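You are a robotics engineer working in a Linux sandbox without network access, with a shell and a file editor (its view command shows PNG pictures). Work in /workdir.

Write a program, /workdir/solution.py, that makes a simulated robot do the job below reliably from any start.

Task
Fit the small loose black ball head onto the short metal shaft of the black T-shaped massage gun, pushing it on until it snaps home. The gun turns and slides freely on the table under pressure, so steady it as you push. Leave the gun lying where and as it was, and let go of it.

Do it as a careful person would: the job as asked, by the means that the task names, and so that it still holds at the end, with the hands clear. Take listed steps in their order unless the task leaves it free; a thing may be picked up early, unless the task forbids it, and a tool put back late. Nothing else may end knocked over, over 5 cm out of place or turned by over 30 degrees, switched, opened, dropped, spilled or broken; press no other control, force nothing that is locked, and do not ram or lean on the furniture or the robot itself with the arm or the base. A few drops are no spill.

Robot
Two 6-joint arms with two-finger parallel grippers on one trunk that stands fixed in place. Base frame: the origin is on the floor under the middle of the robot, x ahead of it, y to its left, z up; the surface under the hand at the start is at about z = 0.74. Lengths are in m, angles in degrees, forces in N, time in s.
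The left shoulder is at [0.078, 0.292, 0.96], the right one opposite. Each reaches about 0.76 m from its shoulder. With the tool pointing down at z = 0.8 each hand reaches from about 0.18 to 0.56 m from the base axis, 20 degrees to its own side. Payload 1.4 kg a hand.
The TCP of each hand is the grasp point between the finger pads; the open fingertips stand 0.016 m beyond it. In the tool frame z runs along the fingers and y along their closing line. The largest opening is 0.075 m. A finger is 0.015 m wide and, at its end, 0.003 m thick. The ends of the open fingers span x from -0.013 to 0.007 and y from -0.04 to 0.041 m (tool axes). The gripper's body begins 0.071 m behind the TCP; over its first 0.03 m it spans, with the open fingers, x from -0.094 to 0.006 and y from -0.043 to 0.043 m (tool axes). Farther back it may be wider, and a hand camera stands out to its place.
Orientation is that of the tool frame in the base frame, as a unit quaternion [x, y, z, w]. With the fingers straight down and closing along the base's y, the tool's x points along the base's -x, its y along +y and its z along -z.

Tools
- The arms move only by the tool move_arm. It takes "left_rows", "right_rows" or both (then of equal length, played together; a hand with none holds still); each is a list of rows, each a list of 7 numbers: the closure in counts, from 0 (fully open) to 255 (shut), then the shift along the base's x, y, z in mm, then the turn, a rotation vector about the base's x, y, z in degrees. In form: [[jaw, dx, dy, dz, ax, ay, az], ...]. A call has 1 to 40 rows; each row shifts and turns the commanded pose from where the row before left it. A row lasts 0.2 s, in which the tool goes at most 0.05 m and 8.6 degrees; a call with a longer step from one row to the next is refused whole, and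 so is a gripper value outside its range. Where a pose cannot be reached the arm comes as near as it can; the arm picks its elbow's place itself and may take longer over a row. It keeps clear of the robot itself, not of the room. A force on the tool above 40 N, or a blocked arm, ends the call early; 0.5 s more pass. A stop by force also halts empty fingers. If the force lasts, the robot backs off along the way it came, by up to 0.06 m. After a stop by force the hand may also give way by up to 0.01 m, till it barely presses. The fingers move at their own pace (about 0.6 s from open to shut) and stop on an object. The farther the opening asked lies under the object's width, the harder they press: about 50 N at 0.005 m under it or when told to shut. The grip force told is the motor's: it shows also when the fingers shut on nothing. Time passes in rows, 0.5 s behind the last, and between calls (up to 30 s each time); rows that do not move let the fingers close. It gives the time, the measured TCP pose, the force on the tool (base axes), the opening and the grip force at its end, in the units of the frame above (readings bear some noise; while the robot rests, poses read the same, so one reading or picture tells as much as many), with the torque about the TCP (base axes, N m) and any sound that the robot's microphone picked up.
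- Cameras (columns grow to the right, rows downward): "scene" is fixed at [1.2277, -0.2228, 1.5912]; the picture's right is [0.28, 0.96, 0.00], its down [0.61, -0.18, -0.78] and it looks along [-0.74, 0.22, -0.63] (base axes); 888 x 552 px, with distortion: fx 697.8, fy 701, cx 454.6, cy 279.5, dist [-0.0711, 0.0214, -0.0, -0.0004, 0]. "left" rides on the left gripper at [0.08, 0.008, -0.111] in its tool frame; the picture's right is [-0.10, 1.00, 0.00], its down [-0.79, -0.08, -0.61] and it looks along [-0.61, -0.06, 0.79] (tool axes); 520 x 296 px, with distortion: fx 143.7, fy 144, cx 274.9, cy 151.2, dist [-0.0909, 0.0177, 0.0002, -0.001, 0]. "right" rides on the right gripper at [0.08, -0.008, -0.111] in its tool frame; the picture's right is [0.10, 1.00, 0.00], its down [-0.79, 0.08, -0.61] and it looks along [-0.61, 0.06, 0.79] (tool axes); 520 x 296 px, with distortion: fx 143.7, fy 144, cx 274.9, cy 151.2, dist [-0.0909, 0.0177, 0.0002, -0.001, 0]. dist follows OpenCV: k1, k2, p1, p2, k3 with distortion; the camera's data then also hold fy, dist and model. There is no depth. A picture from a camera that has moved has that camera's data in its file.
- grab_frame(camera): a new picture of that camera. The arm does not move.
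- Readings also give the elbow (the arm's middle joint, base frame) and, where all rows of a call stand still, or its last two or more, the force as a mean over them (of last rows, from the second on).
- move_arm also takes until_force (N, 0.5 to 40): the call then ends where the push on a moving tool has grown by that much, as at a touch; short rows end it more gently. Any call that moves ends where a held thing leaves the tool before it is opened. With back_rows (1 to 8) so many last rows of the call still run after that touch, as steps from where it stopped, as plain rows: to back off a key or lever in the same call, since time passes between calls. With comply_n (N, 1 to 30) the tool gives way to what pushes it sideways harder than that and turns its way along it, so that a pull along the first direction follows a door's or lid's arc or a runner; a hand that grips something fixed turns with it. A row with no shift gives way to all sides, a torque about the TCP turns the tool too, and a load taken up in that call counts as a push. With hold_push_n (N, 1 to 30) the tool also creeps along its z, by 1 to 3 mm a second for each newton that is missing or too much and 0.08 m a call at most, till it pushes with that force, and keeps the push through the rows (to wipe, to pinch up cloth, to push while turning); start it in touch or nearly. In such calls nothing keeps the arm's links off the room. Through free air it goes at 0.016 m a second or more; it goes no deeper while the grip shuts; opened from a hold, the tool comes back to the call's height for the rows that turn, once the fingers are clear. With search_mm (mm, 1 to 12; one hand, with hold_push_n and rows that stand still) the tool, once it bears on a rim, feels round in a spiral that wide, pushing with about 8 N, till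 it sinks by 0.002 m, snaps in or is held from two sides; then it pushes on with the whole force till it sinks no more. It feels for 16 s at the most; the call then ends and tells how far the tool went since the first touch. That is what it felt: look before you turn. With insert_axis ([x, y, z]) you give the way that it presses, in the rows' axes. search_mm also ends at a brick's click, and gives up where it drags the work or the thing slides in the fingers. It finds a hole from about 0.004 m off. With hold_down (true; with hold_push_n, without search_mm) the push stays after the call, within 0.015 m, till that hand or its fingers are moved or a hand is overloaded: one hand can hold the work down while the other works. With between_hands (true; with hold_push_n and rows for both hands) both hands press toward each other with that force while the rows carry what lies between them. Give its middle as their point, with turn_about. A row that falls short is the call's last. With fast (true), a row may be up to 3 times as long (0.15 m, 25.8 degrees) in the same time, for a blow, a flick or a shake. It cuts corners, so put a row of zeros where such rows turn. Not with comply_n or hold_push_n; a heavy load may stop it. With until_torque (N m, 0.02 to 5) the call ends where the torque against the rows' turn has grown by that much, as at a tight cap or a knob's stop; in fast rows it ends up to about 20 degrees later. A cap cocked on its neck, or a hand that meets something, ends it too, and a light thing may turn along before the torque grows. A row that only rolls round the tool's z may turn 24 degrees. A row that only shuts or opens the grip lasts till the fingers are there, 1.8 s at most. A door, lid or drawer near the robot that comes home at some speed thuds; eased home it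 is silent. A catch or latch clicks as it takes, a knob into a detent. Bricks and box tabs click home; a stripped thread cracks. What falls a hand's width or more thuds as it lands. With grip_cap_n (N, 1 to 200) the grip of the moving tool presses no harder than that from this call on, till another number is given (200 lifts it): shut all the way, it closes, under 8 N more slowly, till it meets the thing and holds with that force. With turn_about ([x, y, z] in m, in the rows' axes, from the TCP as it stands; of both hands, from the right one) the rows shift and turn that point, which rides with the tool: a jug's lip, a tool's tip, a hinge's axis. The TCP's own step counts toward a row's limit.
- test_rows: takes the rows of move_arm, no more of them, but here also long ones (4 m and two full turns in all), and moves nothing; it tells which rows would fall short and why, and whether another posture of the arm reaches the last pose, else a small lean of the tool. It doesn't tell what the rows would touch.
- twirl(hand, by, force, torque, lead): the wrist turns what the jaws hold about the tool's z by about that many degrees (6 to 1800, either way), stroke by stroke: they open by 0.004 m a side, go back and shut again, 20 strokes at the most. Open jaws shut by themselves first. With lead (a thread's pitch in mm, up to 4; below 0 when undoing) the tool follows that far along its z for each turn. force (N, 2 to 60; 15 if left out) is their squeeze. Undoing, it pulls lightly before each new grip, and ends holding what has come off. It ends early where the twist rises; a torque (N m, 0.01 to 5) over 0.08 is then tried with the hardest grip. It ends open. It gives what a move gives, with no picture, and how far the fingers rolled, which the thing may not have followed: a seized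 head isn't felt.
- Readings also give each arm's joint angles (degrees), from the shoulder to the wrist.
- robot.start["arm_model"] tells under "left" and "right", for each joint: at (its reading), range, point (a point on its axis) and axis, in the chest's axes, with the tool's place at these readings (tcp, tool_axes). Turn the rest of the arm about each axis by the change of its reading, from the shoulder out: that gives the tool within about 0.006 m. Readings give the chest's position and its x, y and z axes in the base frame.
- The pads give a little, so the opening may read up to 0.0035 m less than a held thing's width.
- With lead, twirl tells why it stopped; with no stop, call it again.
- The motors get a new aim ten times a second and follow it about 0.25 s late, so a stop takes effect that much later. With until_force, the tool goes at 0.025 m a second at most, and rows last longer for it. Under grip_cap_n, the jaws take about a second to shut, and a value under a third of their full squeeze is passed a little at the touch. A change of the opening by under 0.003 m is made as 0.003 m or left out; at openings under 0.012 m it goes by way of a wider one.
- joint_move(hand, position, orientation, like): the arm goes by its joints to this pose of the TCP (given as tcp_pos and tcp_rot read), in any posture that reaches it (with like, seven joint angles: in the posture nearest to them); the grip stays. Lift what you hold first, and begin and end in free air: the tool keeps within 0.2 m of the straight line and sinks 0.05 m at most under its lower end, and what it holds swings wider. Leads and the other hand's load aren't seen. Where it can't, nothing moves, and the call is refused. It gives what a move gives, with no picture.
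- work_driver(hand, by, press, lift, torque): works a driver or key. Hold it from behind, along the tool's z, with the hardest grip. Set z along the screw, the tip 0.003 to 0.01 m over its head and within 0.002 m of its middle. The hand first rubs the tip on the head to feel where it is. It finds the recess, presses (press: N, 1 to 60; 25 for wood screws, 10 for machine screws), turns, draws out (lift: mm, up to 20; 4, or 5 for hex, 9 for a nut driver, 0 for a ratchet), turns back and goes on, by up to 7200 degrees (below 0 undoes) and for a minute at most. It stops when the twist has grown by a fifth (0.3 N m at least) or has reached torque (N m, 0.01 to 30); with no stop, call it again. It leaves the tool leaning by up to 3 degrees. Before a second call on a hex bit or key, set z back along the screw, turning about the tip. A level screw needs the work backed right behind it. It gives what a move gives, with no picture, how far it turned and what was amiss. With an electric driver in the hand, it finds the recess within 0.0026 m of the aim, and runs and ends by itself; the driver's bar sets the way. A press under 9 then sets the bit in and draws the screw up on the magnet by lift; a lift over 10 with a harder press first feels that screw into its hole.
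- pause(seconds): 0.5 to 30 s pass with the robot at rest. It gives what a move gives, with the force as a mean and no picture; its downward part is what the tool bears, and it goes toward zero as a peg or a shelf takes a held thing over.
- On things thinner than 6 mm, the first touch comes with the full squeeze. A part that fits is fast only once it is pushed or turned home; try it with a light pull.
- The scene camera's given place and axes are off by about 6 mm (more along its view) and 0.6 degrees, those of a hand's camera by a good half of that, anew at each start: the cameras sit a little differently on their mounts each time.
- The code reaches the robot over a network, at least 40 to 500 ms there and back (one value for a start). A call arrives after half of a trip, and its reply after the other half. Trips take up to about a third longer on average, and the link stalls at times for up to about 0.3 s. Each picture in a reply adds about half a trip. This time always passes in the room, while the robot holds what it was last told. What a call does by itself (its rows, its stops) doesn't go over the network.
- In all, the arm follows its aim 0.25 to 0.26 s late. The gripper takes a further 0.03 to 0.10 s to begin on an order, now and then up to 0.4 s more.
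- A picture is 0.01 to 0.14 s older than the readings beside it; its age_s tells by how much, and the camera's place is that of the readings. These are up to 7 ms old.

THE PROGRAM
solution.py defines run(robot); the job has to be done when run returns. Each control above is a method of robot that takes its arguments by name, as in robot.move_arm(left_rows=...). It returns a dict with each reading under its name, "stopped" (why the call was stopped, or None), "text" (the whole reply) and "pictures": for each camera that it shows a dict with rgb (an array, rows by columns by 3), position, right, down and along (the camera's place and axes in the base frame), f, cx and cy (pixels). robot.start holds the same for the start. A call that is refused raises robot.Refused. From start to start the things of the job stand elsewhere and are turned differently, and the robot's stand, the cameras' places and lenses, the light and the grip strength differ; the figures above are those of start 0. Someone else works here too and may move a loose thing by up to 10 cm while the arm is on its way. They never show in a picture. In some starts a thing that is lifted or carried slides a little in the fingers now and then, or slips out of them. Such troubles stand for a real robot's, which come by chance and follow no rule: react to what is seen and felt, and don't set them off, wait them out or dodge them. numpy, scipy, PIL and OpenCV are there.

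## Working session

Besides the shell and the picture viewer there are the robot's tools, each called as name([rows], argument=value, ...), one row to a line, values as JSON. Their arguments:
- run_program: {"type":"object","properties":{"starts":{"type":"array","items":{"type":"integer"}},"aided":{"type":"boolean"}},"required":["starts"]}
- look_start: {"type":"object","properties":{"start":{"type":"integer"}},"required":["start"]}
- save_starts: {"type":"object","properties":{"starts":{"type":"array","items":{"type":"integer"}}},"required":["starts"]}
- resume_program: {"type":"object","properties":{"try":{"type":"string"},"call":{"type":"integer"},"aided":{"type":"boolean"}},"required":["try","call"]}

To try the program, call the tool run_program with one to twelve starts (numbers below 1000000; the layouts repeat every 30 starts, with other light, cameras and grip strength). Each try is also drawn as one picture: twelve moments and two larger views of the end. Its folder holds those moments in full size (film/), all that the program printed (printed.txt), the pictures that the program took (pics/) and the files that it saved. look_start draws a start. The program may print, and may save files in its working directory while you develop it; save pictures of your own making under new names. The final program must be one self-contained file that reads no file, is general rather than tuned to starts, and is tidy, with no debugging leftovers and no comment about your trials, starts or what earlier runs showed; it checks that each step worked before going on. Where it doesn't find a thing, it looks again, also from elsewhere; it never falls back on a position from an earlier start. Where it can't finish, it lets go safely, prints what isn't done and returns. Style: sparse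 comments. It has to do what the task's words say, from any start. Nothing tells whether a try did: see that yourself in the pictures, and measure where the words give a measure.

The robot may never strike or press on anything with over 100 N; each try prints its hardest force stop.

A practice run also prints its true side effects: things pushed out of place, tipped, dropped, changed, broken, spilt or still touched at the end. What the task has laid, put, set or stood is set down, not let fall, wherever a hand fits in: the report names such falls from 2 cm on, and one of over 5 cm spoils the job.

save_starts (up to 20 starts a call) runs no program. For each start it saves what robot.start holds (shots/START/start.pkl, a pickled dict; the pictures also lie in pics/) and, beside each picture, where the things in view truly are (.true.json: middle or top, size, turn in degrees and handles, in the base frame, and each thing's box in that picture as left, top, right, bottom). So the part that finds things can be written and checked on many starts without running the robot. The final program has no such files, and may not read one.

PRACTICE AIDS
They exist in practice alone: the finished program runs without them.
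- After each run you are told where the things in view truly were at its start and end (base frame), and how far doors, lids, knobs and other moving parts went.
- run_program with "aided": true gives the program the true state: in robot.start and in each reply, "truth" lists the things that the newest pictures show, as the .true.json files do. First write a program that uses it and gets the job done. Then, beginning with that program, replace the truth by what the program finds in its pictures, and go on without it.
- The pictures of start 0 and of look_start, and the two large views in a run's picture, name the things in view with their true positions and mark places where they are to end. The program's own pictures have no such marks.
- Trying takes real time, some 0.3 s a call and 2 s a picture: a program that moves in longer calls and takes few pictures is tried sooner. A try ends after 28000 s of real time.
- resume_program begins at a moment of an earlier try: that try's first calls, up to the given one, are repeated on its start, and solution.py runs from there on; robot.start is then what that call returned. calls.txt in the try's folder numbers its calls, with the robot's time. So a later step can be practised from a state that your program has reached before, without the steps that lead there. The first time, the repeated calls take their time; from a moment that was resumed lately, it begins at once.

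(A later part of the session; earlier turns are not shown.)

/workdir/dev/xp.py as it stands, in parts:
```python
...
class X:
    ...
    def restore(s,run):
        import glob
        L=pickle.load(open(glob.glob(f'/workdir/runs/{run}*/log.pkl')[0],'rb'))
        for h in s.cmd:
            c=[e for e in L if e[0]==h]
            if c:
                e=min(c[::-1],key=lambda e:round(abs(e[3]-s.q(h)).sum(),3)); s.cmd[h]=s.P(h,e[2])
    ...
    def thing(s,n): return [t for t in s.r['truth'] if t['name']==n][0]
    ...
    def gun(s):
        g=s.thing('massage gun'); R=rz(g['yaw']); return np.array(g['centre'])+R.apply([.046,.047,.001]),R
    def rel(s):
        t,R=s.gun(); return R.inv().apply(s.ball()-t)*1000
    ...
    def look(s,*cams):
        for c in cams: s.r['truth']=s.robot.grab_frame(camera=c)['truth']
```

```bash
cd /workdir; cat dev/plan0.py; cat dev/vis0.py; cat dev/fitgun.py; cat shots/1/pics/*scene*.true.json | head -80
```

```text
import sys; sys.path.insert(0,'/workdir/dev')
from kin import *
import itertools
TABLE=.74
def hand_spheres(h,g):
    S=[]
    for s in(1,-1):
        S+=[(-.003,s*(g+.002),.010,.007),(-.004,s*(g+.004),-.004,.010),(-.008,s*(g+.009),-.022,.014),(-.010,s*(g+.012),-.04,.016),(-.036,s*(g+.010),-.04,.014)]
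        S+=[(x,s*(g+.016),-.062,.018) for x in(-.012,-.045,-.078)]
        S+=[(x,s*.022,-.084,.026) for x in(-.02,-.07)]
    c=.008 if h=='left' else -.008
    S+=[(-.044,0,-.12,.034),(-.044,0,-.166,.04),(.01,0,-.114,.013),(.04,0,-.116,.013),(.062,c,-.118,.013),(.087,c,-.12,.02)]
    return np.array(S)
def spheres(h,q,g):
    p,R,pts,ax=chain(h,q); H=hand_spheres(h,g)
    C=[p[...,None,:]+H[:,:3]@np.swapaxes(R,-1,-2)]; r=list(H[:,3])
    S,E,P,W=(pts[...,i,:] for i in(1,2,3,4))
    for c,rr in [(W+.065*ax[...,4,:],.042),(P,.048),((P+W)/2+.03*ax[...,4,:],.04)]+[(E+(P-E)*f+.02*UP,.045) for f in(0,.25,.5,.75)]+[(S+(E-S)*f,.045) for f in(.3,.55,.8)]:
        C.append(c[...,None,:]); r.append(rr)
    return np.concatenate(C,-2),np.array(r)
def cyl_dist(P,a,b,r):
    a=np.array(a);b=np.array(b);L=np.linalg.norm(b-a);u=(b-a)/L; s=(P-a)@u
    dr=np.linalg.norm(P-a-s[...,None]*u,axis=-1)-r; ds=abs(s-L/2)-L/2
    return np.minimum(np.maximum(dr,ds),0)+np.hypot(np.maximum(dr,0),np.maximum(ds,0))
BAR=([-.105,0,0],[0,0,0],.021); HAN=([-.06,0,0],[-.06,-.115,0],.018)
DN=np.diag([-1.,1,-1])
def orient(head,lean,side,twist=0):
    # head: direction of tool x (camera side); lean>0: top leans toward camera side
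    e=np.stack(np.broadcast_arrays(head+180,side,-np.array(lean),twist),-1).astype(float)
    return (Ro.from_euler('ZXY',e[...,:3],degrees=True)*Ro.from_euler('z',e[...,3:],degrees=True)).as_matrix()@DN
def margin(q): return np.nan_to_num(np.min(np.minimum(q-LO,HI-q)-np.radians([0,0,12,0,10,0]),-1),nan=-1)
def options(h,t,G,role):
    if role=='hold':
        A=np.array([(x,y,hd,l,s) for x,y,hd in[(-.092,0,0),(-.06,-.04,90),(-.06,-.06,90),(-.06,-.085,90),(-.06,-.07,270),(-.06,-.09,270),(-.097,0,180)] for l in range(-25,46,5) for s in range(-20,21,10)])
        R=orient(A[:,2],A[:,3],A[:,4]); p=np.c_[A[:,:2],0*A[:,0]]-R[:,:,2]*.006; g=.03
    else:
        A=np.array([(.016,0,hd,l,s,tw) for hd in(180,0) for l in range(-30,46,5) for s in range(-40,41,10) for tw in(-15,0,15)])
        R=orient(A[:,2],A[:,3],A[:,4],A[:,5]); p=np.c_[A[:,:2],0*A[:,0]]-R@[-.002,0,.005]; g=.014
    p=p@G.T+t; R=G@R; q=ik(h,p,R); ok=margin(q)>np.radians(6)
    A,p,R,q=A[ok],p[ok],R[ok],q[ok]
    C,r=spheres(h,q,g); Cg=(C-t)@G
    tab=C[...,2]-r-TABLE; tip=np.zeros(len(r),bool); tip[[0,1,10,11]]=True
    gd=np.minimum(cyl_dist(Cg,*BAR),cyl_dist(Cg,*HAN))-r
    ok=(tab[:,tip].min(1)>.001)&(tab[:,~tip].min(1)>.008)&(gd.min(1)>.002)
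    return A[ok],p[ok],R[ok],q[ok],C[ok],r
def pairs(t,G,H,B):
    a=options(H,t,G,'hold'); b=options(B,t,G,'ball')
    if not len(a[0]) or not len(b[0]): return a,b,np.zeros((len(a[0]),len(b[0])))
    from scipy.spatial.distance import cdist
    Cb=b[4].reshape(-1,3)
    D=np.array([((cdist(c,Cb)-a[5][:,None]).min(0).reshape(len(b[0]),-1)-b[5]).min(1) for c in a[4]])
    return a,b,D
if __name__=='__main__':
    import json
    for s in range(30):
        g=[x for x in json.load(open(f'shots/{s}/pics/000_scene.true.json'))['things'] if x['name']=='massage gun'][0]
        G=Ro.from_euler('z',g['yaw'],degrees=True).as_matrix(); t=np.array(g['centre'])+G@[.046,.047,.001]
        o=f"{s:2d} {np.round(t[:2],2)} {g['yaw']:5.0f} "
        for H,B in(('left','right'),('right','left')):
            a,b,D=pairs(t,G,H,B); o+=f' | hold {H[0]} {len(a[0]):3d} {len(b[0]):3d}:'
            for nm,ha in(('bar',a[0][:,1]==0),('han',a[0][:,1]<0)):
                for nb,hb in(('T',b[0][:,2]==180),('A',b[0][:,2]==0)):
                    d=D[np.ix_(ha,hb)]; o+=f' {nm}{nb} '+(f'{d.max()*1000:4.0f}' if d.size and d.max()>0 else '   -')
        print(o)
import numpy as np, cv2
from scipy.spatial.transform import Rotation as Ro
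from scipy.ndimage import map_coordinates

def unit(v): return v/np.linalg.norm(v,axis=-1,keepdims=True)
class Cam:
    def __init__(s,p):
        s.rgb=np.asarray(p['rgb']); s.g=s.rgb.astype(np.float32).mean(2)
        s.t=np.array(p['position'],float)
        M=np.array([p['right'],p['down'],p['along']],float).T
        u,_,v=np.linalg.svd(M); s.R=u@v
        s.f=np.array([p['f'],p.get('fy',p['f'])]); s.c=np.array([p['cx'],p['cy']]); s.d=np.array(p.get('dist',[0]*5),float)
    def pix(s,P):
        x=P[...,0]/P[...,2]; y=P[...,1]/P[...,2]; r=x*x+y*y; k1,k2,p1,p2,k3=s.d
        return np.stack([x*k+2*p1*x*y+p2*(r+2*x*x), y*k+p1*(r+2*y*y)+2*p2*x*y],-1)*s.f+s.c
    def proj(s,P): return s.pix((P-s.t)@s.R)

def hits(e,P,cyl):
    a,b,r=cyl; L=np.linalg.norm(b-a); u=(b-a)/L
    d=P-e; o=e-a
    dp=d-np.outer(d@u,u); op=o-(o@u)*u
    A=(dp*dp).sum(1); B=dp@op; C=op@op-r*r
    D=B*B-A*C; sq=np.sqrt(np.maximum(D,0))
    t0=(-B-sq)/A; t1=(-B+sq)/A
    du=d@u; du=np.where(abs(du)<1e-9,1e-9,du)
    s0=-(o@u)/du; s1=(L-o@u)/du
    return (D>0)&(np.maximum(t0,np.minimum(s0,s1))<np.minimum(t1,np.maximum(s0,s1)))

def outline(e,cyl,n=24,m=40):
    a,b,r=cyl; L=np.linalg.norm(b-a); u=(b-a)/L
    o=e-a; op=o-(o@u)*u; D=np.linalg.norm(op); v=op/D; w=np.cross(u,v)
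    c=min(r/D,1); sn=np.sqrt(1-c*c); P=[];N=[]
    for sg in(1,-1):
        nn=c*v+sg*sn*w
        P.append(a+np.outer((np.arange(n)+.5)/n*L,u)+r*nn); N.append(np.tile(nn,(n,1)))
    th=(np.arange(m)+.5)/m*2*np.pi; rad=np.outer(np.cos(th),v)+np.outer(np.sin(th),w); tan=np.cross(u,rad)
    for cen,out in((a,-u),(b,u)):
        p=cen+r*rad; nn=unit(np.cross(tan,p-e)); nn*=np.sign((nn*(p-(a+b)/2)).sum(1))[:,None]
        P.append(p);N.append(nn)
    return np.vstack(P),np.vstack(N)

def edges(cam,uv,n,reach):
    k=np.arange(-reach-3,reach+3.01,.25)
    q=uv[:,None]+n[:,None]*k[None,:,None]
    pr=map_coordinates(cam.g,[q[...,1],q[...,0]],order=1,mode='nearest')
    gr=pr[:,8:]-pr[:,:-8]; kk=k[4:-4]
    gr[:,:8]=0; gr[:,-8:]=0
    i=gr.argmax(1)+4; ar=np.arange(len(uv))
    lo=pr[ar,np.clip(i-8,0,len(k)-1)]; hi=pr[ar,np.clip(i+8,0,len(k)-1)]
    win=pr[ar[:,None],np.clip(i[:,None]+np.arange(-8,9),0,len(k)-1)]
    fr=np.clip((win-lo[:,None])/np.maximum(hi-lo,1)[:,None],-.2,1.2)
    off=k[i]+2-np.trapezoid(fr,dx=.25,axis=1)
    return off,lo,hi
import sys; sys.path.insert(0,'dev')
from vis0 import *
import pickle,json
from scipy.optimize import least_squares
# shape: Lb,Rb,xh,Lh,Rh,ang,bias
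def cyls(sh):
    Lb,Rb,xh,Lh,Rh,ang=sh[:6]
    d=np.array([np.sin(ang),-np.cos(ang),0]); o=np.array([-xh,0,0])
    return [(np.array([-Lb,0,0.]),np.zeros(3),Rb),(o+d*0.015,o+d*Lh,Rh)]
def RT(p): return Ro.from_euler('xyz',[p[3],0,p[2]]).as_matrix(), np.array([p[0],p[1],p[4]])
def pts(cam,p,sh):
    R,t=RT(p); e=(cam.t-t)@R; cs=cyls(sh)
    o=[outline(e,c) for c in cs]; P=np.vstack([x[0] for x in o]);N=np.vstack([x[1] for x in o])
    return P,N,e,cs,R,t
sh=np.array([.105,.021,.06,.115,.018,0,0]); data=[]
for s in range(30):
    d=pickle.load(open(f'shots/{s}/start.pkl','rb')); cam=Cam(d['pictures']['scene'])
    g=[x for x in json.load(open(f'shots/{s}/pics/000_scene.true.json'))['things'] if x['name']=='massage gun'][0]
    y=np.radians(g['yaw']); c=np.array(g['centre'])+Ro.from_euler('z',y).apply([.046,.047,0])
    p=np.array([c[0],c[1],y,0.02,0.761])
    l,tp,r,b=g['box']
    data.append([cam,p,g])
def obs(cam,p,sh,reach):
    P,N,e,cs,R,t=pts(cam,p,sh)
    ok=~np.any([hits(e,P+N*k,c) for c in cs for k in(.0004,.004)],0)
    uv=cam.proj(P@R.T+t); n=unit(cam.proj((P+N*1e-3)@R.T+t)-uv)
    off,lo,hi=edges(cam,uv,n,reach); ok&=(hi>1.6*lo)
    return ok,uv+n*off[:,None],n
def res(cam,p,sh,o):
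    P,N,e,cs,R,t=pts(cam,p,sh); ok,q,n=o
    return (((cam.proj(P@R.T+t)-q)*n).sum(1))[ok]
out=[]
for D in data:
    cam,p,g=D; s2=sh.copy()
    for reach in(14,10,6,4,3):
        o=obs(cam,p,s2,reach)
        f=lambda x:res(cam,np.r_[x,p[3:]],s2,o)
        p[:3]=least_squares(f,p[:3],loss='soft_l1',x_scale=[.001,.001,.01]).x
    for reach in(4,3,2,2):
        o=obs(cam,p,s2,reach)
        f=lambda x:res(cam,np.r_[x[:3],p[3:]],x[3:],o)
        r=least_squares(f,np.r_[p[:3],s2[:6]],loss='cauchy',f_scale=.3,x_scale=[.001,.001,.01]+[.001]*5+[.01]); p[:3]=r.x[:3]; s2=r.x[3:]
    R,t=RT(p); cc=(np.array(g['centre'])-t)@R
    print(np.round(s2[:5]*1000,1),np.round(np.degrees(s2[5]),1),'rms',np.round(np.median(abs(r.fun)),2),len(r.fun),'dyaw',np.round((np.degrees(p[2])-g['yaw']+180)%360-180,1),np.round(cc*1000))
    out.append(np.r_[s2,cc])
print(np.median(out,0))
{"time_s": 0.0, "things": [{"name": "massage gun", "centre": [0.363, 0.012, 0.76], "size": [0.118, 0.136, 0.042], "yaw": -71.0, "tilt": 1, "foot_top_z": [0.737, 0.782], "box": [466, 347, 589, 478]}, {"name": "ball head", "centre": [0.37, -0.11, 0.755], "size": [0.03, 0.03, 0.03], "yaw": -90.0, "tilt": 0, "foot_top_z": [0.74, 0.77], "box": [378, 423, 407, 453]}, {"name": "mate cup", "centre": [0.558, -0.267, 0.788], "size": [0.088, 0.088, 0.097], "yaw": -90.0, "tilt": 0, "foot_top_z": [0.74, 0.837]}, {"name": "flask cup", "centre": [0.558, -0.365, 0.972], "size": [0.073, 0.071, 0.066], "yaw": -70.0, "tilt": 0, "foot_top_z": [0.939, 1.005], "box": [-1, 500, 76, 564]}, {"name": "vacuum flask", "centre": [0.558, -0.365, 0.857], "size": [0.076, 0.076, 0.235], "yaw": -70.0, "tilt": 0, "foot_top_z": [0.74, 0.975]}, {"name": "flat side panel", "centre": [0.615, 0.219, 0.74], "corners": [[0.722, 0.161, 0.74], [0.724, 0.273, 0.74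], [0.509, 0.277, 0.74], [0.507, 0.165, 0.74]], "top_z": 0.74, "own_corners": [[0.509, 0.277, 0.74], [0.507, 0.165, 0.74], [0.722, 0.161, 0.74], [0.724, 0.273, 0.74]], "lies_open": 1.0, "box": [692, 475, 850, 567]}, {"name": "phone", "centre": [0.647, -0.12, 0.79], "size": [0.078, 0.165, 0.01], "yaw": -130.0, "tilt": 34, "foot_top_z": [0.74, 0.84]}, {"name": "flat side panel", "centre": [0.676, 0.211, 0.741], "corners": [[0.787, 0.26, 0.74], [0.572, 0.273, 0.741], [0.565, 0.162, 0.741], [0.78, 0.148, 0.74]], "top_z": 0.741, "own_corners": [[0.572, 0.273, 0.741], [0.565, 0.162, 0.741], [0.78, 0.148, 0.74], [0.787, 0.26, 0.74]], "lies_open": 1.0, "box": [720, 532, 845, 566]}, {"name": "inner tier steel tube", "centre": [0.567, 0.502, 0.951], "size": [0.01, 0.01, 0.158], "yaw": -164.0, "tilt": 90, "foot_top_z": [0.946, 0.956]}, {"name": "panel sleeve", "centre": [0.566, 0.506, 0.951], "size": [0.016, 0.014, 0.112], "yaw": -164.0, "tilt": 90, "foot_top_z": [0.944, 0.958]}, {"name": "inner tier side panel", "centre": [0.566, 0.506, 0.85], "corners": [[0.582, 0.452, 0.942], [0.55, 0.56, 0.758], [0.55, 0.56, 0.758], [0.582, 0.452, 0.896]], "top_z": 0.942, "own_corners": [[0.55, 0.56, 0.758], [0.582, 0.452, 0.758], [0.582, 0.452, 0.942], [0.55, 0.56, 0.942]], "lies_open": 0.05}, {"name": "pen", "centre": [0.55, -0.46, 0.745], "size": [0.142, 0.012, 0.01], "yaw": -30.0, "tilt": 0, "foot_top_z": [0.74, 0.75]}, {"name": "carton lid", "centre": [0.733, -0.188, 0.795], "moves": "turns", "axis": [0.64, 0.77, 0.0], "pivot": [0.804, -0.246, 0.795], "now": -0.0, "shut_open": [0.0, 170.0]}, {"name": "panel sleeve", "centre": [0.566, 0.506, 0.748], "size": [0.016, 0.014, 0.112], "yaw": -164.0, "tilt": 90, "foot_top_z": [0.741, 0.755]}, {"name": "green carton", "centre": [0.733, -0.188, 0.767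], "size": [0.195, 0.181, 0.054], "yaw": -130.0, "tilt": 0, "foot_top_z": [0.74, 0.794]}, {"name": "black case", "centre": [0.695, -0.366, 0.767], "size": [0.1, 0.15, 0.055], "yaw": -130.0, "tilt": 0, "foot_top_z": [0.74, 0.795]}]}
```

```bash
cd /workdir; ls runs/014_start1 runs/014_start1/*/; cut -c1-260 runs/014_start1/printed.txt | head -60; cut -c1-260 runs/015_start1/printed.txt | head -60; tail -20 runs/014_start1/calls.txt | cut -c1-250
```

```text
runs/014_start1:
calls.txt
film
film.png
log.pkl
pics
printed.txt
solution.py

runs/014_start1/film/:
00_31s.png
01_37s.png
02_37s.png
03_42s.png
04_48s.png
05_54s.png
06_54s.png
07_55s.png
08_61s.png
09_67s.png
10_67s.png
11_67s.png

runs/014_start1/pics/:
066_right.json
066_right.png
067_scene.json
067_scene.png
078_left.json
078_left.png
079_right.json
079_right.png
  56.2 F18 l: p[361.2  24.2 765.7] e[ 8.9 48.   2.8] r[ 8.4 -1.6  8.4] F[-3.2  9.  10.5] g36.6 r: p[427.3 -33.4 763.4] e[ 34.6 -53.8 -29.4] r[-11.6  -4.9  -4.4] F[  4.7 -14.6   0. ] g28.2 
   rel [27.4 -0.3  0. ] [0.362, 0.012, 0.76] -70.0 1
  57.8 F20 l: p[361.1  24.3 765.6] e[10.4 52.6  3.5] r[ 9.2 -1.8  9.2] F[-4.   8.6 11.8] g36.6 r: p[426.8 -32.5 763.8] e[ 38.5 -58.8 -32.8] r[-12.9  -5.6  -5. ] F[  4.9 -16.5  -0. ] g28.2 
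   rel [27.4 -0.3  0. ] [0.362, 0.013, 0.76] -70.0 1
  59.4 F22 l: p[360.8  24.6 765.6] e[11.7 57.5  4.3] r[10.  -1.9 10.1] F[-3.5  9.8 12.2] g36.6 r: p[426.4 -31.9 764.1] e[ 42.5 -64.  -36.2] r[-14.1  -6.1  -5.4] F[  1.6 -18.7  -0.1] g28.2 
   rel [27.4 -0.3  0. ] [0.362, 0.013, 0.76] -70.0 1
  60.9 F24 l: p[360.6  25.  765.4] e[13.1 62.4  4.7] r[10.9 -2.  11. ] F[-4.4 10.6 14.4] g36.6 r: p[426.2 -30.5 764.3] e[ 46.7 -68.2 -39.9] r[-15.3  -6.8  -6. ] F[  7.4 -18.9  -1.6] g28.2 
   rel [27.4 -0.3  0. ] [0.362, 0.014, 0.76] -70.0 1
  62.5 F26 l: p[359.5  27.3 765.3] e[13.7 69.2  5.3] r[11.6 -2.1 12.4] F[-5.1 12.  16.9] g36.6 r: p[425.4 -26.8 764.2] e[ 50.4 -70.  -43.9] r[-16.3  -7.6  -6.3] F[  6.8 -20.3  -0.3] g28.2 
   rel [26.7  0.1  0. ] [0.361, 0.016, 0.76] -69.0 1
  64.0 F28 l: p[359.3  27.2 765.2] e[15.3 73.6  5.7] r[12.5 -2.2 13.3] F[-6.2 15.6 17.4] g36.6 r: p[425.1 -26.4 764.4] e[ 54.6 -74.9 -47.6] r[-17.4  -8.3  -6.8] F[  5.6 -21.9  -0.2] g28.2 
   rel [26.7  0.1  0. ] [0.361, 0.016, 0.76] -69.0 1
  65.4 F30 l: p[358.9  27.4 765.1] e[16.7 78.2  6.1] r[13.3 -2.3 14.4] F[-6.1 15.  19.1] g36.6 r: p[424.7 -25.3 764.6] e[ 58.7 -79.  -51.4] r[-18.4  -9.   -7.5] F[  9.7 -22.3  -1.2] g28.2 
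   rel [26.7  0.1  0. ] [0.361, 0.017, 0.76] -69.0 1
  66.8 F32 l: p[358.7  27.4 765. ] e[18.3 82.6  6.4] r[14.1 -2.4 15.2] F[-6.1 15.2 20.6] g36.6 r: p[424.3 -24.4 764.5] e[ 62.9 -83.1 -55.6] r[-19.7  -9.6  -7.9] F[  6.1 -25.3  -1. ] g28.2 
   rel [26.7  0.1  0. ] [0.361, 0.017, 0.76] -69.0 1
taken
  70.3 unload l: p[359.7  32.9 766.1] e[1.  5.4 1.1] r[ 0.7 -0.3  0.7] F[ 1.2 -0.9  0.7] g36.6 r: p[428.7 -29.5 763.4] e[ 4.5 -5.1 -1.4] r[-1.  -0.4 -0.4] F[-3.9 -2.1  1. ] g28.2 
   rel [26.7  0.1  1. ]
  71.3 pull r: p[428.5 -29.7 761.4] e[ 2.3 -1.8 -1.9] r[-0.3 -0.3 -0.2] F[ 3.4  0.7 -0.9] g28.2 
   rel [26.7  0.1 -1. ]
  72.2 pull r: p[427.7 -31.5 760.9] e[-0.5 -0.1 -0.9] r[ 0.   0.1 -0. ] F[-2.5 -1.2 -0.6] g28.2 
   rel [27.3 -1.2 -2. ]
  73.2 pull r: p[429.4 -33.7 759.9] e[-0.8  1.3 -0.4] r[0.2 0.2 0.1] F[-1.8 -0.4 -0.5] g28.2 
   rel [29.5 -1.  -3. ]
46 45.1 s move_arm
47 46.7 s move_arm
48 48.2 s move_arm
49 49.8 s move_arm
50 51.3 s move_arm
51 52.9 s move_arm
52 54.5 s move_arm
53 54.5 s grab_frame
54 54.6 s grab_frame
55 54.7 s grab_frame
56 56.2 s move_arm
57 57.8 s move_arm
58 59.4 s move_arm
59 60.9 s move_arm
60 62.5 s move_arm
61 64.0 s move_arm
62 65.4 s move_arm
63 66.8 s move_arm
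64 66.8 s grab_frame
65 66.9 s grab_frame
```

View /workdir/runs/014_start1/film.png

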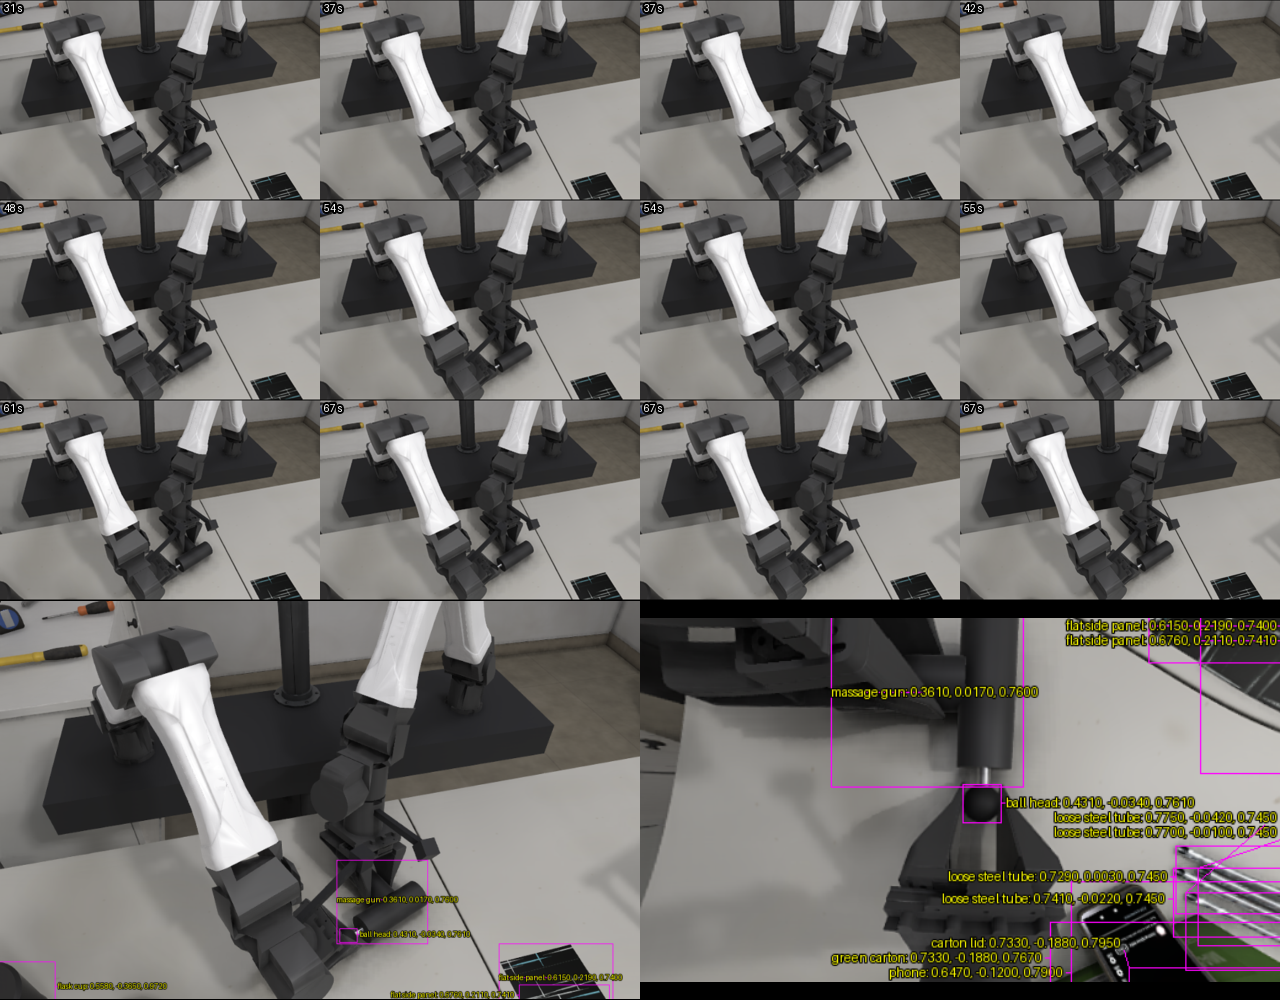

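View /workdir/start0/pics/000_scene.png

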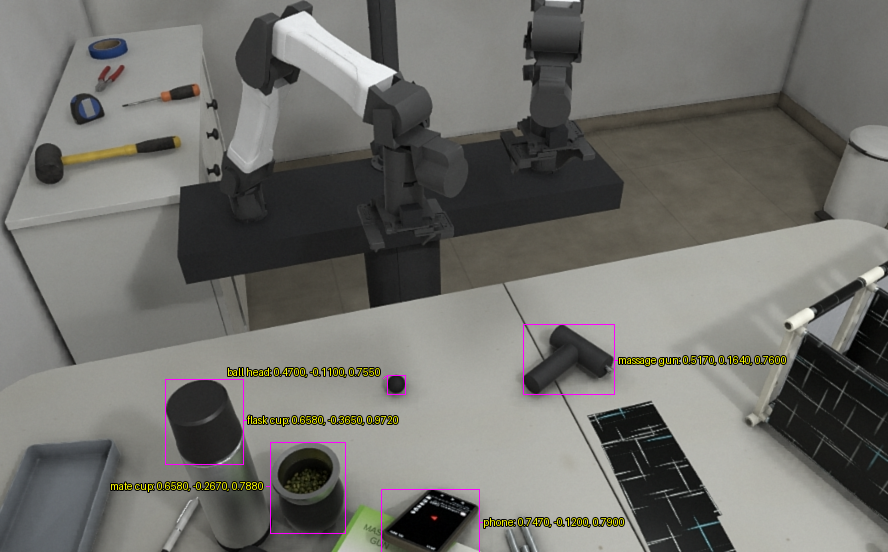

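```bash
cd /workdir; ls runs/015_start1 runs/015_start1/pics; cut -c1-400 runs/015_start1/printed.txt | head -70; echo; cut -c1-220 runs/010_start1/printed.txt | head -80
```

```text
runs/015_start1:
calls.txt
film
film.png
log.pkl
pics
printed.txt
solution.py

runs/015_start1/pics:
081_right.json
081_right.png
082_scene.json
082_scene.png
088_left.json
088_left.png
089_right.json
089_right.png
taken
  70.3 unload l: p[359.7  32.9 766.1] e[1.  5.4 1.1] r[ 0.7 -0.3  0.7] F[ 1.2 -0.9  0.7] g36.6 r: p[428.7 -29.5 763.4] e[ 4.5 -5.1 -1.4] r[-1.  -0.4 -0.4] F[-3.9 -2.1  1. ] g28.2 
   rel [26.7  0.1  1. ]
  71.3 pull r: p[428.5 -29.7 761.4] e[ 2.3 -1.8 -1.9] r[-0.3 -0.3 -0.2] F[ 3.4  0.7 -0.9] g28.2 
   rel [26.7  0.1 -1. ]
  72.2 pull r: p[427.7 -31.5 760.9] e[-0.5 -0.1 -0.9] r[ 0.   0.1 -0. ] F[-2.5 -1.2 -0.6] g28.2 
   rel [27.3 -1.2 -2. ]
  73.2 pull r: p[429.4 -33.7 759.9] e[-0.8  1.3 -0.4] r[0.2 0.2 0.1] F[-1.8 -0.4 -0.5] g28.2 
   rel [29.5 -1.  -3. ]

[-60. -40.  90. -10.  10.] [  0.   0. 180. -25.   0.   0.] 0.025400633498670663
   2.2  r: p[ 370.1 -111.4  819.1] e[ 0.1 -1.4  4.1] r[ 0.7 -0.3  0.3] F[ 0.2 -0.7  2.4] g75.0 
   3.6 servo r: p[ 367.  -109.6  756.2] e[0.4 0.8 5.1] r[ 0.5 -0.3 -0. ] F[1.  0.  2.3] g75.0 
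   4.8 grip r: p[ 366.2 -112.5  755.8] e[-0.4 -2.1  4.7] r[-0.2 -0.3  0.2] F[-1.  -1.4  2.5] g25.3 
ball in tool [-3.8  1.5  0.8]
   6.2  r: p[ 366.5 -149.7  785.9] e[-0.1  0.7 -5.2] r[-0.3 -0.1 -0. ] F[ 2.8  1.9 -1.4] g25.3 
  12.3  l: p[366.2  30.3 836.1] e[ 2.5  2.2 -0.7] r[ 0.2 -0.   0.7] F[ 0.9 -1.1  1. ] g75.0 
{'name': 'massage gun', 'centre': [0.363, 0.012, 0.76], 'size': [0.118, 0.136, 0.042], 'yaw': -71.0, 'tilt': 1, 'foot_top_z': [0.737, 0.782]}
  13.9 servo l: p[363.4  31.4 764.1] e[4.6 2.4 5.1] r[-0.3 -0.9  0.4] F[-0.6  0.1  2.9] g75.0 
  14.9 servo l: p[364.3  25.4 766.6] e[-1.1  7.6 -6.9] r[1.2 0.5 0.4] F[ 1.3 -0.5 -2.1] g75.0 
  16.1 grip l: p[364.2  25.4 766.6] e[-1.2  7.6 -6.9] r[1.3 0.5 0.4] F[ 1.  -0.4 -1. ] g36.6 
{'name': 'massage gun', 'centre': [0.364, 0.011, 0.76], 'size': [0.118, 0.136, 0.042], 'yaw': -71.0, 'tilt': 1, 'foot_top_z': [0.737, 0.782]}
  19.6  r: p[447.8 -77.9 791.7] e[3.8 1.  5.3] r[-0.4 -0.9  0.3] F[0.6 1.2 1.5] g25.3 
rel [67.7  3.7 30. ]
  20.8 servo r: p[432.6 -54.1 756.2] e[ 5.  -1.4  3.8] r[-0.3 -1.1  0.3] F[-0.8 -0.9  3.3] g25.3 
  21.7 servo r: p[438.8 -52.8 761.7] e[-2.4 -2.1 -7.9] r[-0.9  0.5  0.4] F[-1.5 -1.6 -1.3] g25.3 
  22.7 servo r: p[436.2 -52.2 762. ] e[ 1.2 -2.2 -7.6] r[-0.7 -0.3  0.3] F[ 4.4  0.5 -2.4] g25.3 
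  23.6 servo r: p[435.9 -53.6 762.1] e[ 0.6 -1.1 -7.2] r[-0.6 -0.2  0.3] F[ 2.8  0.3 -1.7] g27.8 
rel [40.2  0.5  0. ]
  24.6 servo r: p[437.4 -45.9 760.6] e[ 3.2 -2.2  2. ] r[-0.3 -0.5 -0.3] F[-5.2 -1.8  0.2] g28.3 
  25.5 servo r: p[434.6 -48.9 761.5] e[ 1.  -1.7 -4.9] r[-0.9 -0.1 -0. ] F[ 0.4  0.1 -3. ] g28.3 
  26.5 servo r: p[432.  -46.2 762.6] e[ 1.3 -1.8 -4.4] r[-0.5  0.2 -0.1] F[ 0.3 -0.4 -1.5] g28.3 
  27.4 servo r: p[430.6 -48.3 756.5] e[2.9 2.5 4.6] r[ 0.4 -0.3  0.2] F[-4.5 -1.3  2.7] g28.2 
rel [35.1 -1.9 -5. ]
  28.4 servo r: p[437.2 -42.5 762.6] e[ 1.4 -1.3 -6. ] r[-0.5  0.1 -0.1] F[ 2.7  1.4 -0.9] g28.3 
  29.3 servo r: p[432.8 -45.1 762.3] e[ 1.9  0.2 -5.2] r[-0.6 -0.2 -0. ] F[1.4 0.6 0.3] g28.3 
  30.3 servo r: p[428.5 -45.6 758.6] e[ 6.7 -0.2  5.5] r[-0.1 -1.4 -0. ] F[ 1.  -0.4  1.2] g28.3 
  31.2 servo r: p[435.9 -44.9 762. ] e[-3.1 -2.8 -7.2] r[-0.8  0.6  0.2] F[-4.  -0.8 -0.4] g28.3 
rel [31.7  3.5  0. ]
```

```bash
cd /workdir; cat > solution.py <<'EOF'
import sys; sys.path.insert(0,'/workdir/dev')
from xp import *
def run(robot):
    x=X(robot); x.restore('014'); x.look('scene'); t,G=x.gun(); ax=G.apply([1,0,0])
    still=[[255,0,0,0,0,0,0]]
    for kw in (dict(hold_push_n=30,hold_down=True),dict(hold_push_n=30,search_mm=3),dict(hold_push_n=30,search_mm=6)):
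        try:
            x.r=robot.move_arm(right_rows=still*15,insert_axis=list(-ax),**kw)
        except robot.Refused as e:
            print('refused',e); continue
        print(kw); print(x.r['text']); print('   rel',x.rel(),x.thing('ball head'),x.thing('massage gun'))
    x.look('left','right')
EOF
```

```text
(no output)
```

resume_program(try="014_start1", call=65, aided=true)

```text
start 1: the program ran to its end; ended at 103 s after 6 calls; force stops 0; side effects: gun head is still touched; massage gun is still touched; picture: runs/016_start1/film.png
truly, at the start (base frame, m): massage gun middle [0.363, 0.012, 0.76], turned -71.0 degrees; ball head middle [0.37, -0.11, 0.755], turned -90.0 degrees; mate cup middle [0.558, -0.267, 0.788], turned -90.0 degrees; flask cup middle [0.558, -0.365, 0.972], turned -70.0 degrees; vacuum flask middle [0.558, -0.365, 0.857], turned -70.0 degrees; flat side panel middle [0.615, 0.219, 0.74], its own corners [[0.509, 0.277, 0.74], [0.507, 0.165, 0.74], [0.722, 0.161, 0.74], [0.724, 0.273, 0.74]], 100% lying open; phone middle [0.647, -0.12, 0.79], turned -130.0 degrees; flat side panel middle [0.676, 0.211, 0.741], its own corners [[0.572, 0.273, 0.741], [0.565, 0.162, 0.741], [0.78, 0.148, 0.74], [0.787, 0.26, 0.74]], 100% lying open; inner tier steel tube middle [0.567, 0.502, 0.951], turned -164.0 degrees; panel sleeve middle [0.566, 0.506, 0.951], turned -164.0 degrees; inner tier side panel middle [0.566, 0.506, 0.85], its own corners [[0.55, 0.56, 0.758], [0.582, 0.452, 0.758], [0.582, 0.452, 0.942], [0.55, 0.56, 0.942]], 5% lying open; pen middle [0.55, -0.46, 0.745], turned -30.0 degrees; carton lid middle [0.733, -0.188, 0.795], turned to -0.0 degrees (shut 0.0, open 170.0); panel sleeve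 middle [0.566, 0.506, 0.748], turned -164.0 degrees; green carton middle [0.733, -0.188, 0.767], turned -130.0 degrees; black case middle [0.695, -0.366, 0.767], turned -130.0 degrees
truly, at the end (base frame, m): massage gun middle [0.355, 0.025, 0.76], turned -69.0 degrees; ball head middle [0.434, -0.02, 0.768], turned -153.0 degrees; phone middle [0.647, -0.12, 0.79], turned -130.0 degrees; loose steel tube middle [0.729, 0.003, 0.745], turned -90.0 degrees; flat side panel middle [0.615, 0.219, 0.74], its own corners [[0.509, 0.277, 0.74], [0.507, 0.165, 0.74], [0.722, 0.161, 0.74], [0.724, 0.273, 0.74]], 100% lying open; loose steel tube middle [0.741, -0.022, 0.745], turned -92.0 degrees; flat side panel middle [0.676, 0.211, 0.741], its own corners [[0.572, 0.273, 0.741], [0.565, 0.162, 0.741], [0.78, 0.148, 0.74], [0.787, 0.26, 0.74]], 100% lying open; loose steel tube middle [0.77, -0.01, 0.745], turned -92.0 degrees; loose steel tube middle [0.775, -0.042, 0.745], turned -92.0 degrees; green carton middle [0.733, -0.188, 0.767], turned -130.0 degrees; carton lid middle [0.733, -0.188, 0.795], turned to -0.0 degrees (shut 0.0, open 170.0); flask cup middle [0.558, -0.365, 0.972], turned -70.0 degrees
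truly, parts that move: carton lid turns from 0 (shut) to 170 (open) degrees: -0 at the start, -0 to -0 on the way, -0 at the end
0368, 0.764]
left_tcp_rot: [0.979, 0.18, 0.081, 0.055]
left_wrist_force: [-4.8, 15.2, 22.5]
left_mean force: [-5.5, 15.86, 22.51]
left_ft_torque: [0.15, 0.29, 0.87]
left_finger_gap: 0.0367
left_grasp_force: 59.9
left_joint angles: [50.2, 33.1, 0.0, 118.6, 18.1, 95.0, -109.5]
left_elbow: [0.1652, 0.1741, 1.181]
right_tcp_pos: [0.4287, -0.015, 0.7688]
right_tcp_rot: [0.494, 0.79, 0.109, -0.346]
right_wrist_force: [3.4, -12.5, 0.5]
right_mean force: [1.27, -14.43, -2.78]
right_ft_torque: [-0.42, -0.15, 0.12]
right_finger_gap: 0.0282
right_grasp_force: 59.4
right_joint angles: [20.4, 74.3, 0.0, 52.4, 70.9, 50.6, 78.1]
right_elbow: [0.317, -0.205, 1.031]
right joints allow a turn about the tool's z of: [30.0, -40.0]
the right tool went since the first touch: [0.0032, -0.0041, 0.0027]
chest position: [-0.0003, 0.0001, 0.9599]
chest axes: [[1.0, 0.0, 0.0004], [0.0, 1.0, 0.0], [-0.0004, 0.0, 1.0]]
   rel [27.   5.5  2. ] {'name': 'ball head', 'centre': [0.43, -0.021, 0.763], 'size': [0.03, 0.03, 0.03], 'yaw': -149.0, 'tilt': 40, 'foot_top_z': [0.74, 0.787]} {'name': 'massage gun', 'centre': [0.354, 0.027, 0.76], 'size': [0.118, 0.136, 0.042], 'yaw': -68.0, 'tilt': 1, 'foot_top_z': [0.737, 0.782]}
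{'hold_push_n': 30, 'search_mm': 6}
clock: 102.6
left_tcp_pos: [0.3532, 0.0348, 0.7638]
left_tcp_rot: [0.98, 0.174, 0.083, 0.058]
left_wrist_force: [-4.6, 16.2, 22.2]
left_mean force: [-5.02, 15.64, 22.0]
left_ft_torque: [-0.14, 0.26, 0.53]
left_finger_gap: 0.0367
left_grasp_force: 60.0
left_joint angles: [50.2, 33.2, 0.0, 118.6, 17.7, 95.0, -110.2]
left_elbow: [0.1652, 0.1741, 1.181]
right_tcp_pos: [0.4287, -0.0159, 0.7713]
right_tcp_rot: [0.48, 0.786, 0.219, -0.322]
right_wrist_force: [14.7, -7.1, 3.1]
right_mean force: [7.27, -10.73, 1.69]
right_ft_torque: [-0.58, -0.27, 0.15]
right_finger_gap: 0.0282
right_grasp_force: 59.9
right_joint angles: [18.9, 64.4, 0.0, 74.4, 46.8, 44.4, 79.5]
right_elbow: [0.3039, -0.2161, 1.074]
right joints allow a turn about the tool's z of: [30.0, -200.0]
the right tool went since the first touch: [0.0035, 0.0005, 0.005]
chest position: [-0.0002, 0.0003, 0.9599]
chest axes: [[1.0, 0.0, 0.0002], [0.0, 1.0, -0.0002], [-0.0002, 0.0002, 1.0]]
   rel [24.3 10.6  7. ] {'name': 'ball head', 'centre': [0.434, -0.02, 0.768], 'size': [0.03, 0.03, 0.03], 'yaw': -153.0, 'tilt': 43, 'foot_top_z': [0.746, 0.79]} {'name': 'massage gun', 'centre': [0.355, 0.025, 0.76], 'size': [0.118, 0.136, 0.042], 'yaw': -69.0, 'tilt': 1, 'foot_top_z': [0.737, 0.782]}
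```

```bash
cd /workdir; grep -v -E "elbow|chest|grasp_force|tcp_rot" runs/016_start1/printed.txt | cut -c1-330 | head -60
```

```text
{'hold_push_n': 30, 'hold_down': True}
clock: 69.1
left_tcp_pos: [0.3521, 0.0396, 0.7641]
left_wrist_force: [-7.0, 15.9, 24.3]
left_mean force: [-6.26, 16.31, 22.54]
left_ft_torque: [-0.33, -0.06, 1.13]
left_finger_gap: 0.0367
left_joint angles: [50.1, 33.1, 0.0, 118.6, 18.2, 95.3, -107.3]
right_tcp_pos: [0.4202, -0.0076, 0.7646]
right_wrist_force: [12.6, -26.4, -1.1]
right_mean force: [11.2, -26.33, -0.82]
right_still pressing with: 30
right_ft_torque: [-0.26, -0.18, 0.05]
right_finger_gap: 0.0282
right_joint angles: [24.0, 56.5, 0.0, 82.2, 42.1, 60.2, 95.0]
right hand out of reach, approached as far as the arm can: row 8 (row 8: the arm would meet the robot's body; short by 0.0 m and 0.0 degrees)
right joints allow a turn about the tool's z of: [20.0, 0.0]
   rel [26.7 -1.7  0. ] {'name': 'ball head', 'centre': [0.426, -0.018, 0.761], 'size': [0.03, 0.03, 0.03], 'yaw': -160.0, 'tilt': 29, 'foot_top_z': [0.74, 0.782]} {'name': 'massage gun', 'centre': [0.355, 0.03, 0.76], 'size': [0.118, 0.136, 0.042], 'yaw': -66.0, 'tilt': 1, 'foot_top_z': [0.737, 0.782]}
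{'hold_push_n': 30, 'search_mm': 3}
clock: 85.9
left_tcp_pos: [0.3521, 0.0368, 0.764]
left_wrist_force: [-4.8, 15.2, 22.5]
left_mean force: [-5.5, 15.86, 22.51]
left_ft_torque: [0.15, 0.29, 0.87]
left_finger_gap: 0.0367
left_joint angles: [50.2, 33.1, 0.0, 118.6, 18.1, 95.0, -109.5]
right_tcp_pos: [0.4287, -0.015, 0.7688]
right_wrist_force: [3.4, -12.5, 0.5]
right_mean force: [1.27, -14.43, -2.78]
right_ft_torque: [-0.42, -0.15, 0.12]
right_finger_gap: 0.0282
right_joint angles: [20.4, 74.3, 0.0, 52.4, 70.9, 50.6, 78.1]
right joints allow a turn about the tool's z of: [30.0, -40.0]
the right tool went since the first touch: [0.0032, -0.0041, 0.0027]
   rel [27.   5.5  2. ] {'name': 'ball head', 'centre': [0.43, -0.021, 0.763], 'size': [0.03, 0.03, 0.03], 'yaw': -149.0, 'tilt': 40, 'foot_top_z': [0.74, 0.787]} {'name': 'massage gun', 'centre': [0.354, 0.027, 0.76], 'size': [0.118, 0.136, 0.042], 'yaw': -68.0, 'tilt': 1, 'foot_top_z': [0.737, 0.782]}
{'hold_push_n': 30, 'search_mm': 6}
clock: 102.6
left_tcp_pos: [0.3532, 0.0348, 0.7638]
left_wrist_force: [-4.6, 16.2, 22.2]
left_mean force: [-5.02, 15.64, 22.0]
left_ft_torque: [-0.14, 0.26, 0.53]
left_finger_gap: 0.0367
left_joint angles: [50.2, 33.2, 0.0, 118.6, 17.7, 95.0, -110.2]
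right_tcp_pos: [0.4287, -0.0159, 0.7713]
right_wrist_force: [14.7, -7.1, 3.1]
right_mean force: [7.27, -10.73, 1.69]
right_ft_torque: [-0.58, -0.27, 0.15]
right_finger_gap: 0.0282
right_joint angles: [18.9, 64.4, 0.0, 74.4, 46.8, 44.4, 79.5]
right joints allow a turn about the tool's z of: [30.0, -200.0]
the right tool went since the first touch: [0.0035, 0.0005, 0.005]
   rel [24.3 10.6  7. ] {'name': 'ball head', 'centre': [0.434, -0.02, 0.768], 'size': [0.03, 0.03, 0.03], 'yaw': -153.0, 'tilt': 43, 'foot_top_z': [0.746, 0.79]} {'name': 'massage gun', 'centre': [0.355, 0.025, 0.76], 'size': [0.118, 0.136, 0.042], 'yaw': -69.0, 'tilt': 1, 'foot_top_z': [0.737, 0.782]}
```

View /workdir/dev/balls.png

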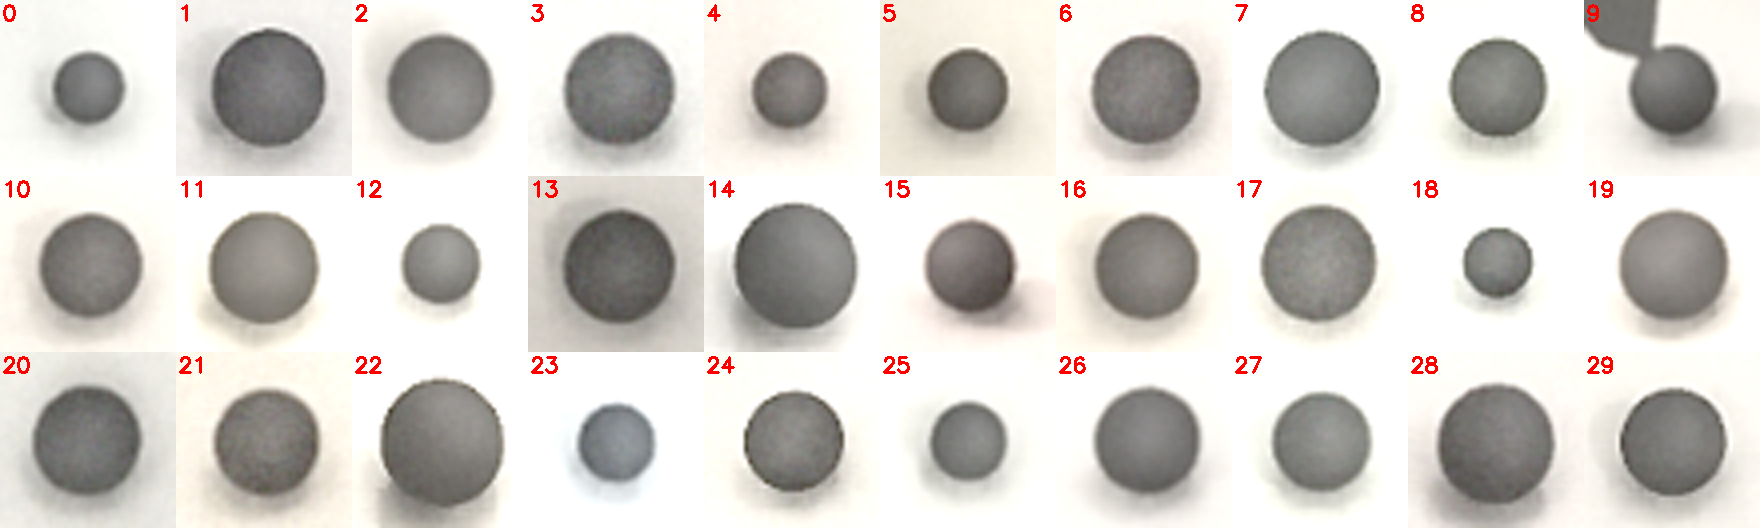

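```bash
cd /workdir; cat runs/010_start1/solution.py; cat runs/013_start1/solution.py; cat dev/sheet.py
```

```text
import sys; sys.path.insert(0,'/workdir/dev')
from xp import *
from plan0 import *
def run(robot):
    x=X(robot); ball=x.ball(); t,G=x.gun(); ax=G.apply([1,0,0])
    a,b,D=pairs(t,G.as_matrix(),'left','right')
    ca=abs(a[0][:,1])*100+abs(a[0][:,3])/10+abs(a[0][:,4])/5+100*(a[0][:,1]==0); cb=(b[0][:,2]==0)*100+abs(b[0][:,3]+10)/10+abs(b[0][:,4])/10+abs(b[0][:,5])/5
    i,j=np.unravel_index(np.argmin(ca[:,None]+cb[None]+1000*(D<.025)),D.shape); print(a[0][i]*[1000,1000,1,1,1],b[0][j],D[i,j])
    ph,Rh=a[1][i],Ro.from_matrix(a[2][i]); pb,Rb=b[1][j],Ro.from_matrix(b[2][j])
    x.go(right=(ball+[0,0,.06],DOWN))
    x.servo('right',ball+[0.0,0,.003],DOWN,n=1,tol=.002)
    x.grip('right',255); x.look('right'); print('ball in tool',x.pose('right')[1].inv().apply(x.ball()-x.pose('right')[0])*1000)
    x.by('right',[0,-40,40])
    x.go(left=(ph+[0,0,.07],Rh)); x.look('left'); print(x.thing('massage gun'))
    x.servo('left',ph,Rh,n=2,tol=.002); x.look('left')
    x.grip('left',255); x.look('left','scene'); print(x.thing('massage gun'))
    x.go(right=(pb+ax*.05+[0,0,.02],Rb))
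    for i,gx in enumerate((40,33,32)):
        print('rel',x.rel()); t,G=x.gun()
        x.servo('right',x.pose('right')[0]+G.apply(np.array([gx,0,0])-x.rel())/1000,Rb)
    x.look('right','left','scene'); print('rel',x.rel())
import sys; sys.path.insert(0,'/workdir/dev')
from xp import *
def run(robot):
    x=X(robot); x.restore('010'); x.look('scene'); t,G=x.gun(); ax=G.apply([1,0,0]); at=t+ax*.028
    for gx in(33,32,30,29,28):
        t,G=x.gun()
        x.fine('right',x.pose('right')[0]+G.apply(np.array([gx,0,0])-x.rel())/1000); print('rel',x.rel())
    x.look('left','right')
    q0={h:x.qc(h) for h in x.cmd}
    d={h:sg*jac(h,x.q(h),at)[:3].T@ax/K for h,sg in(('left',1),('right',-1))}
    dn=jac('left',x.q('left'))[:3].T@[0,0,-1]/K
    for f in(1,2,3,4,6,8,10,12,14,16):
        x.go(tag=f'F{f}',tail=2,step=.004,left=x.P('left',q0['left']+d['left']*f*.5+dn*f*.7),right=x.P('right',q0['right']+d['right']*f)); g=x.thing('massage gun'); print('   rel',x.rel(),g['centre'],g['yaw'],g['tilt'])
    x.look('left','right')
import sys,cv2,numpy as np,glob,os
# sheet.py run [cols] [scale] names...
d=glob.glob(f'/workdir/runs/{sys.argv[1]}*')[0]+'/pics/'; cols=int(sys.argv[2]); sc=float(sys.argv[3])
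names=sys.argv[4:] or ['']
fs=[f for n in names for f in sorted(glob.glob(d+f'*{n}*.png' if not n[:1].isdigit() else d+f'{n}*.png'))]
ims=[]
for f in fs:
    im=cv2.imread(f); im=cv2.resize(im,(int(520*sc),int(296*sc)),interpolation=cv2.INTER_AREA if im.shape[1]>520*sc else cv2.INTER_CUBIC)
    im=np.clip((im/255.)**.75*290,0,255).astype(np.uint8)
    cv2.putText(im,os.path.basename(f)[:-4],(3,16),0,.55,(0,0,255),2); ims.append(im)
while len(ims)%cols: ims.append(ims[0]*0)
cv2.imwrite('/workdir/dev/v.png',np.vstack([np.hstack(ims[i:i+cols]) for i in range(0,len(ims),cols)]))
```

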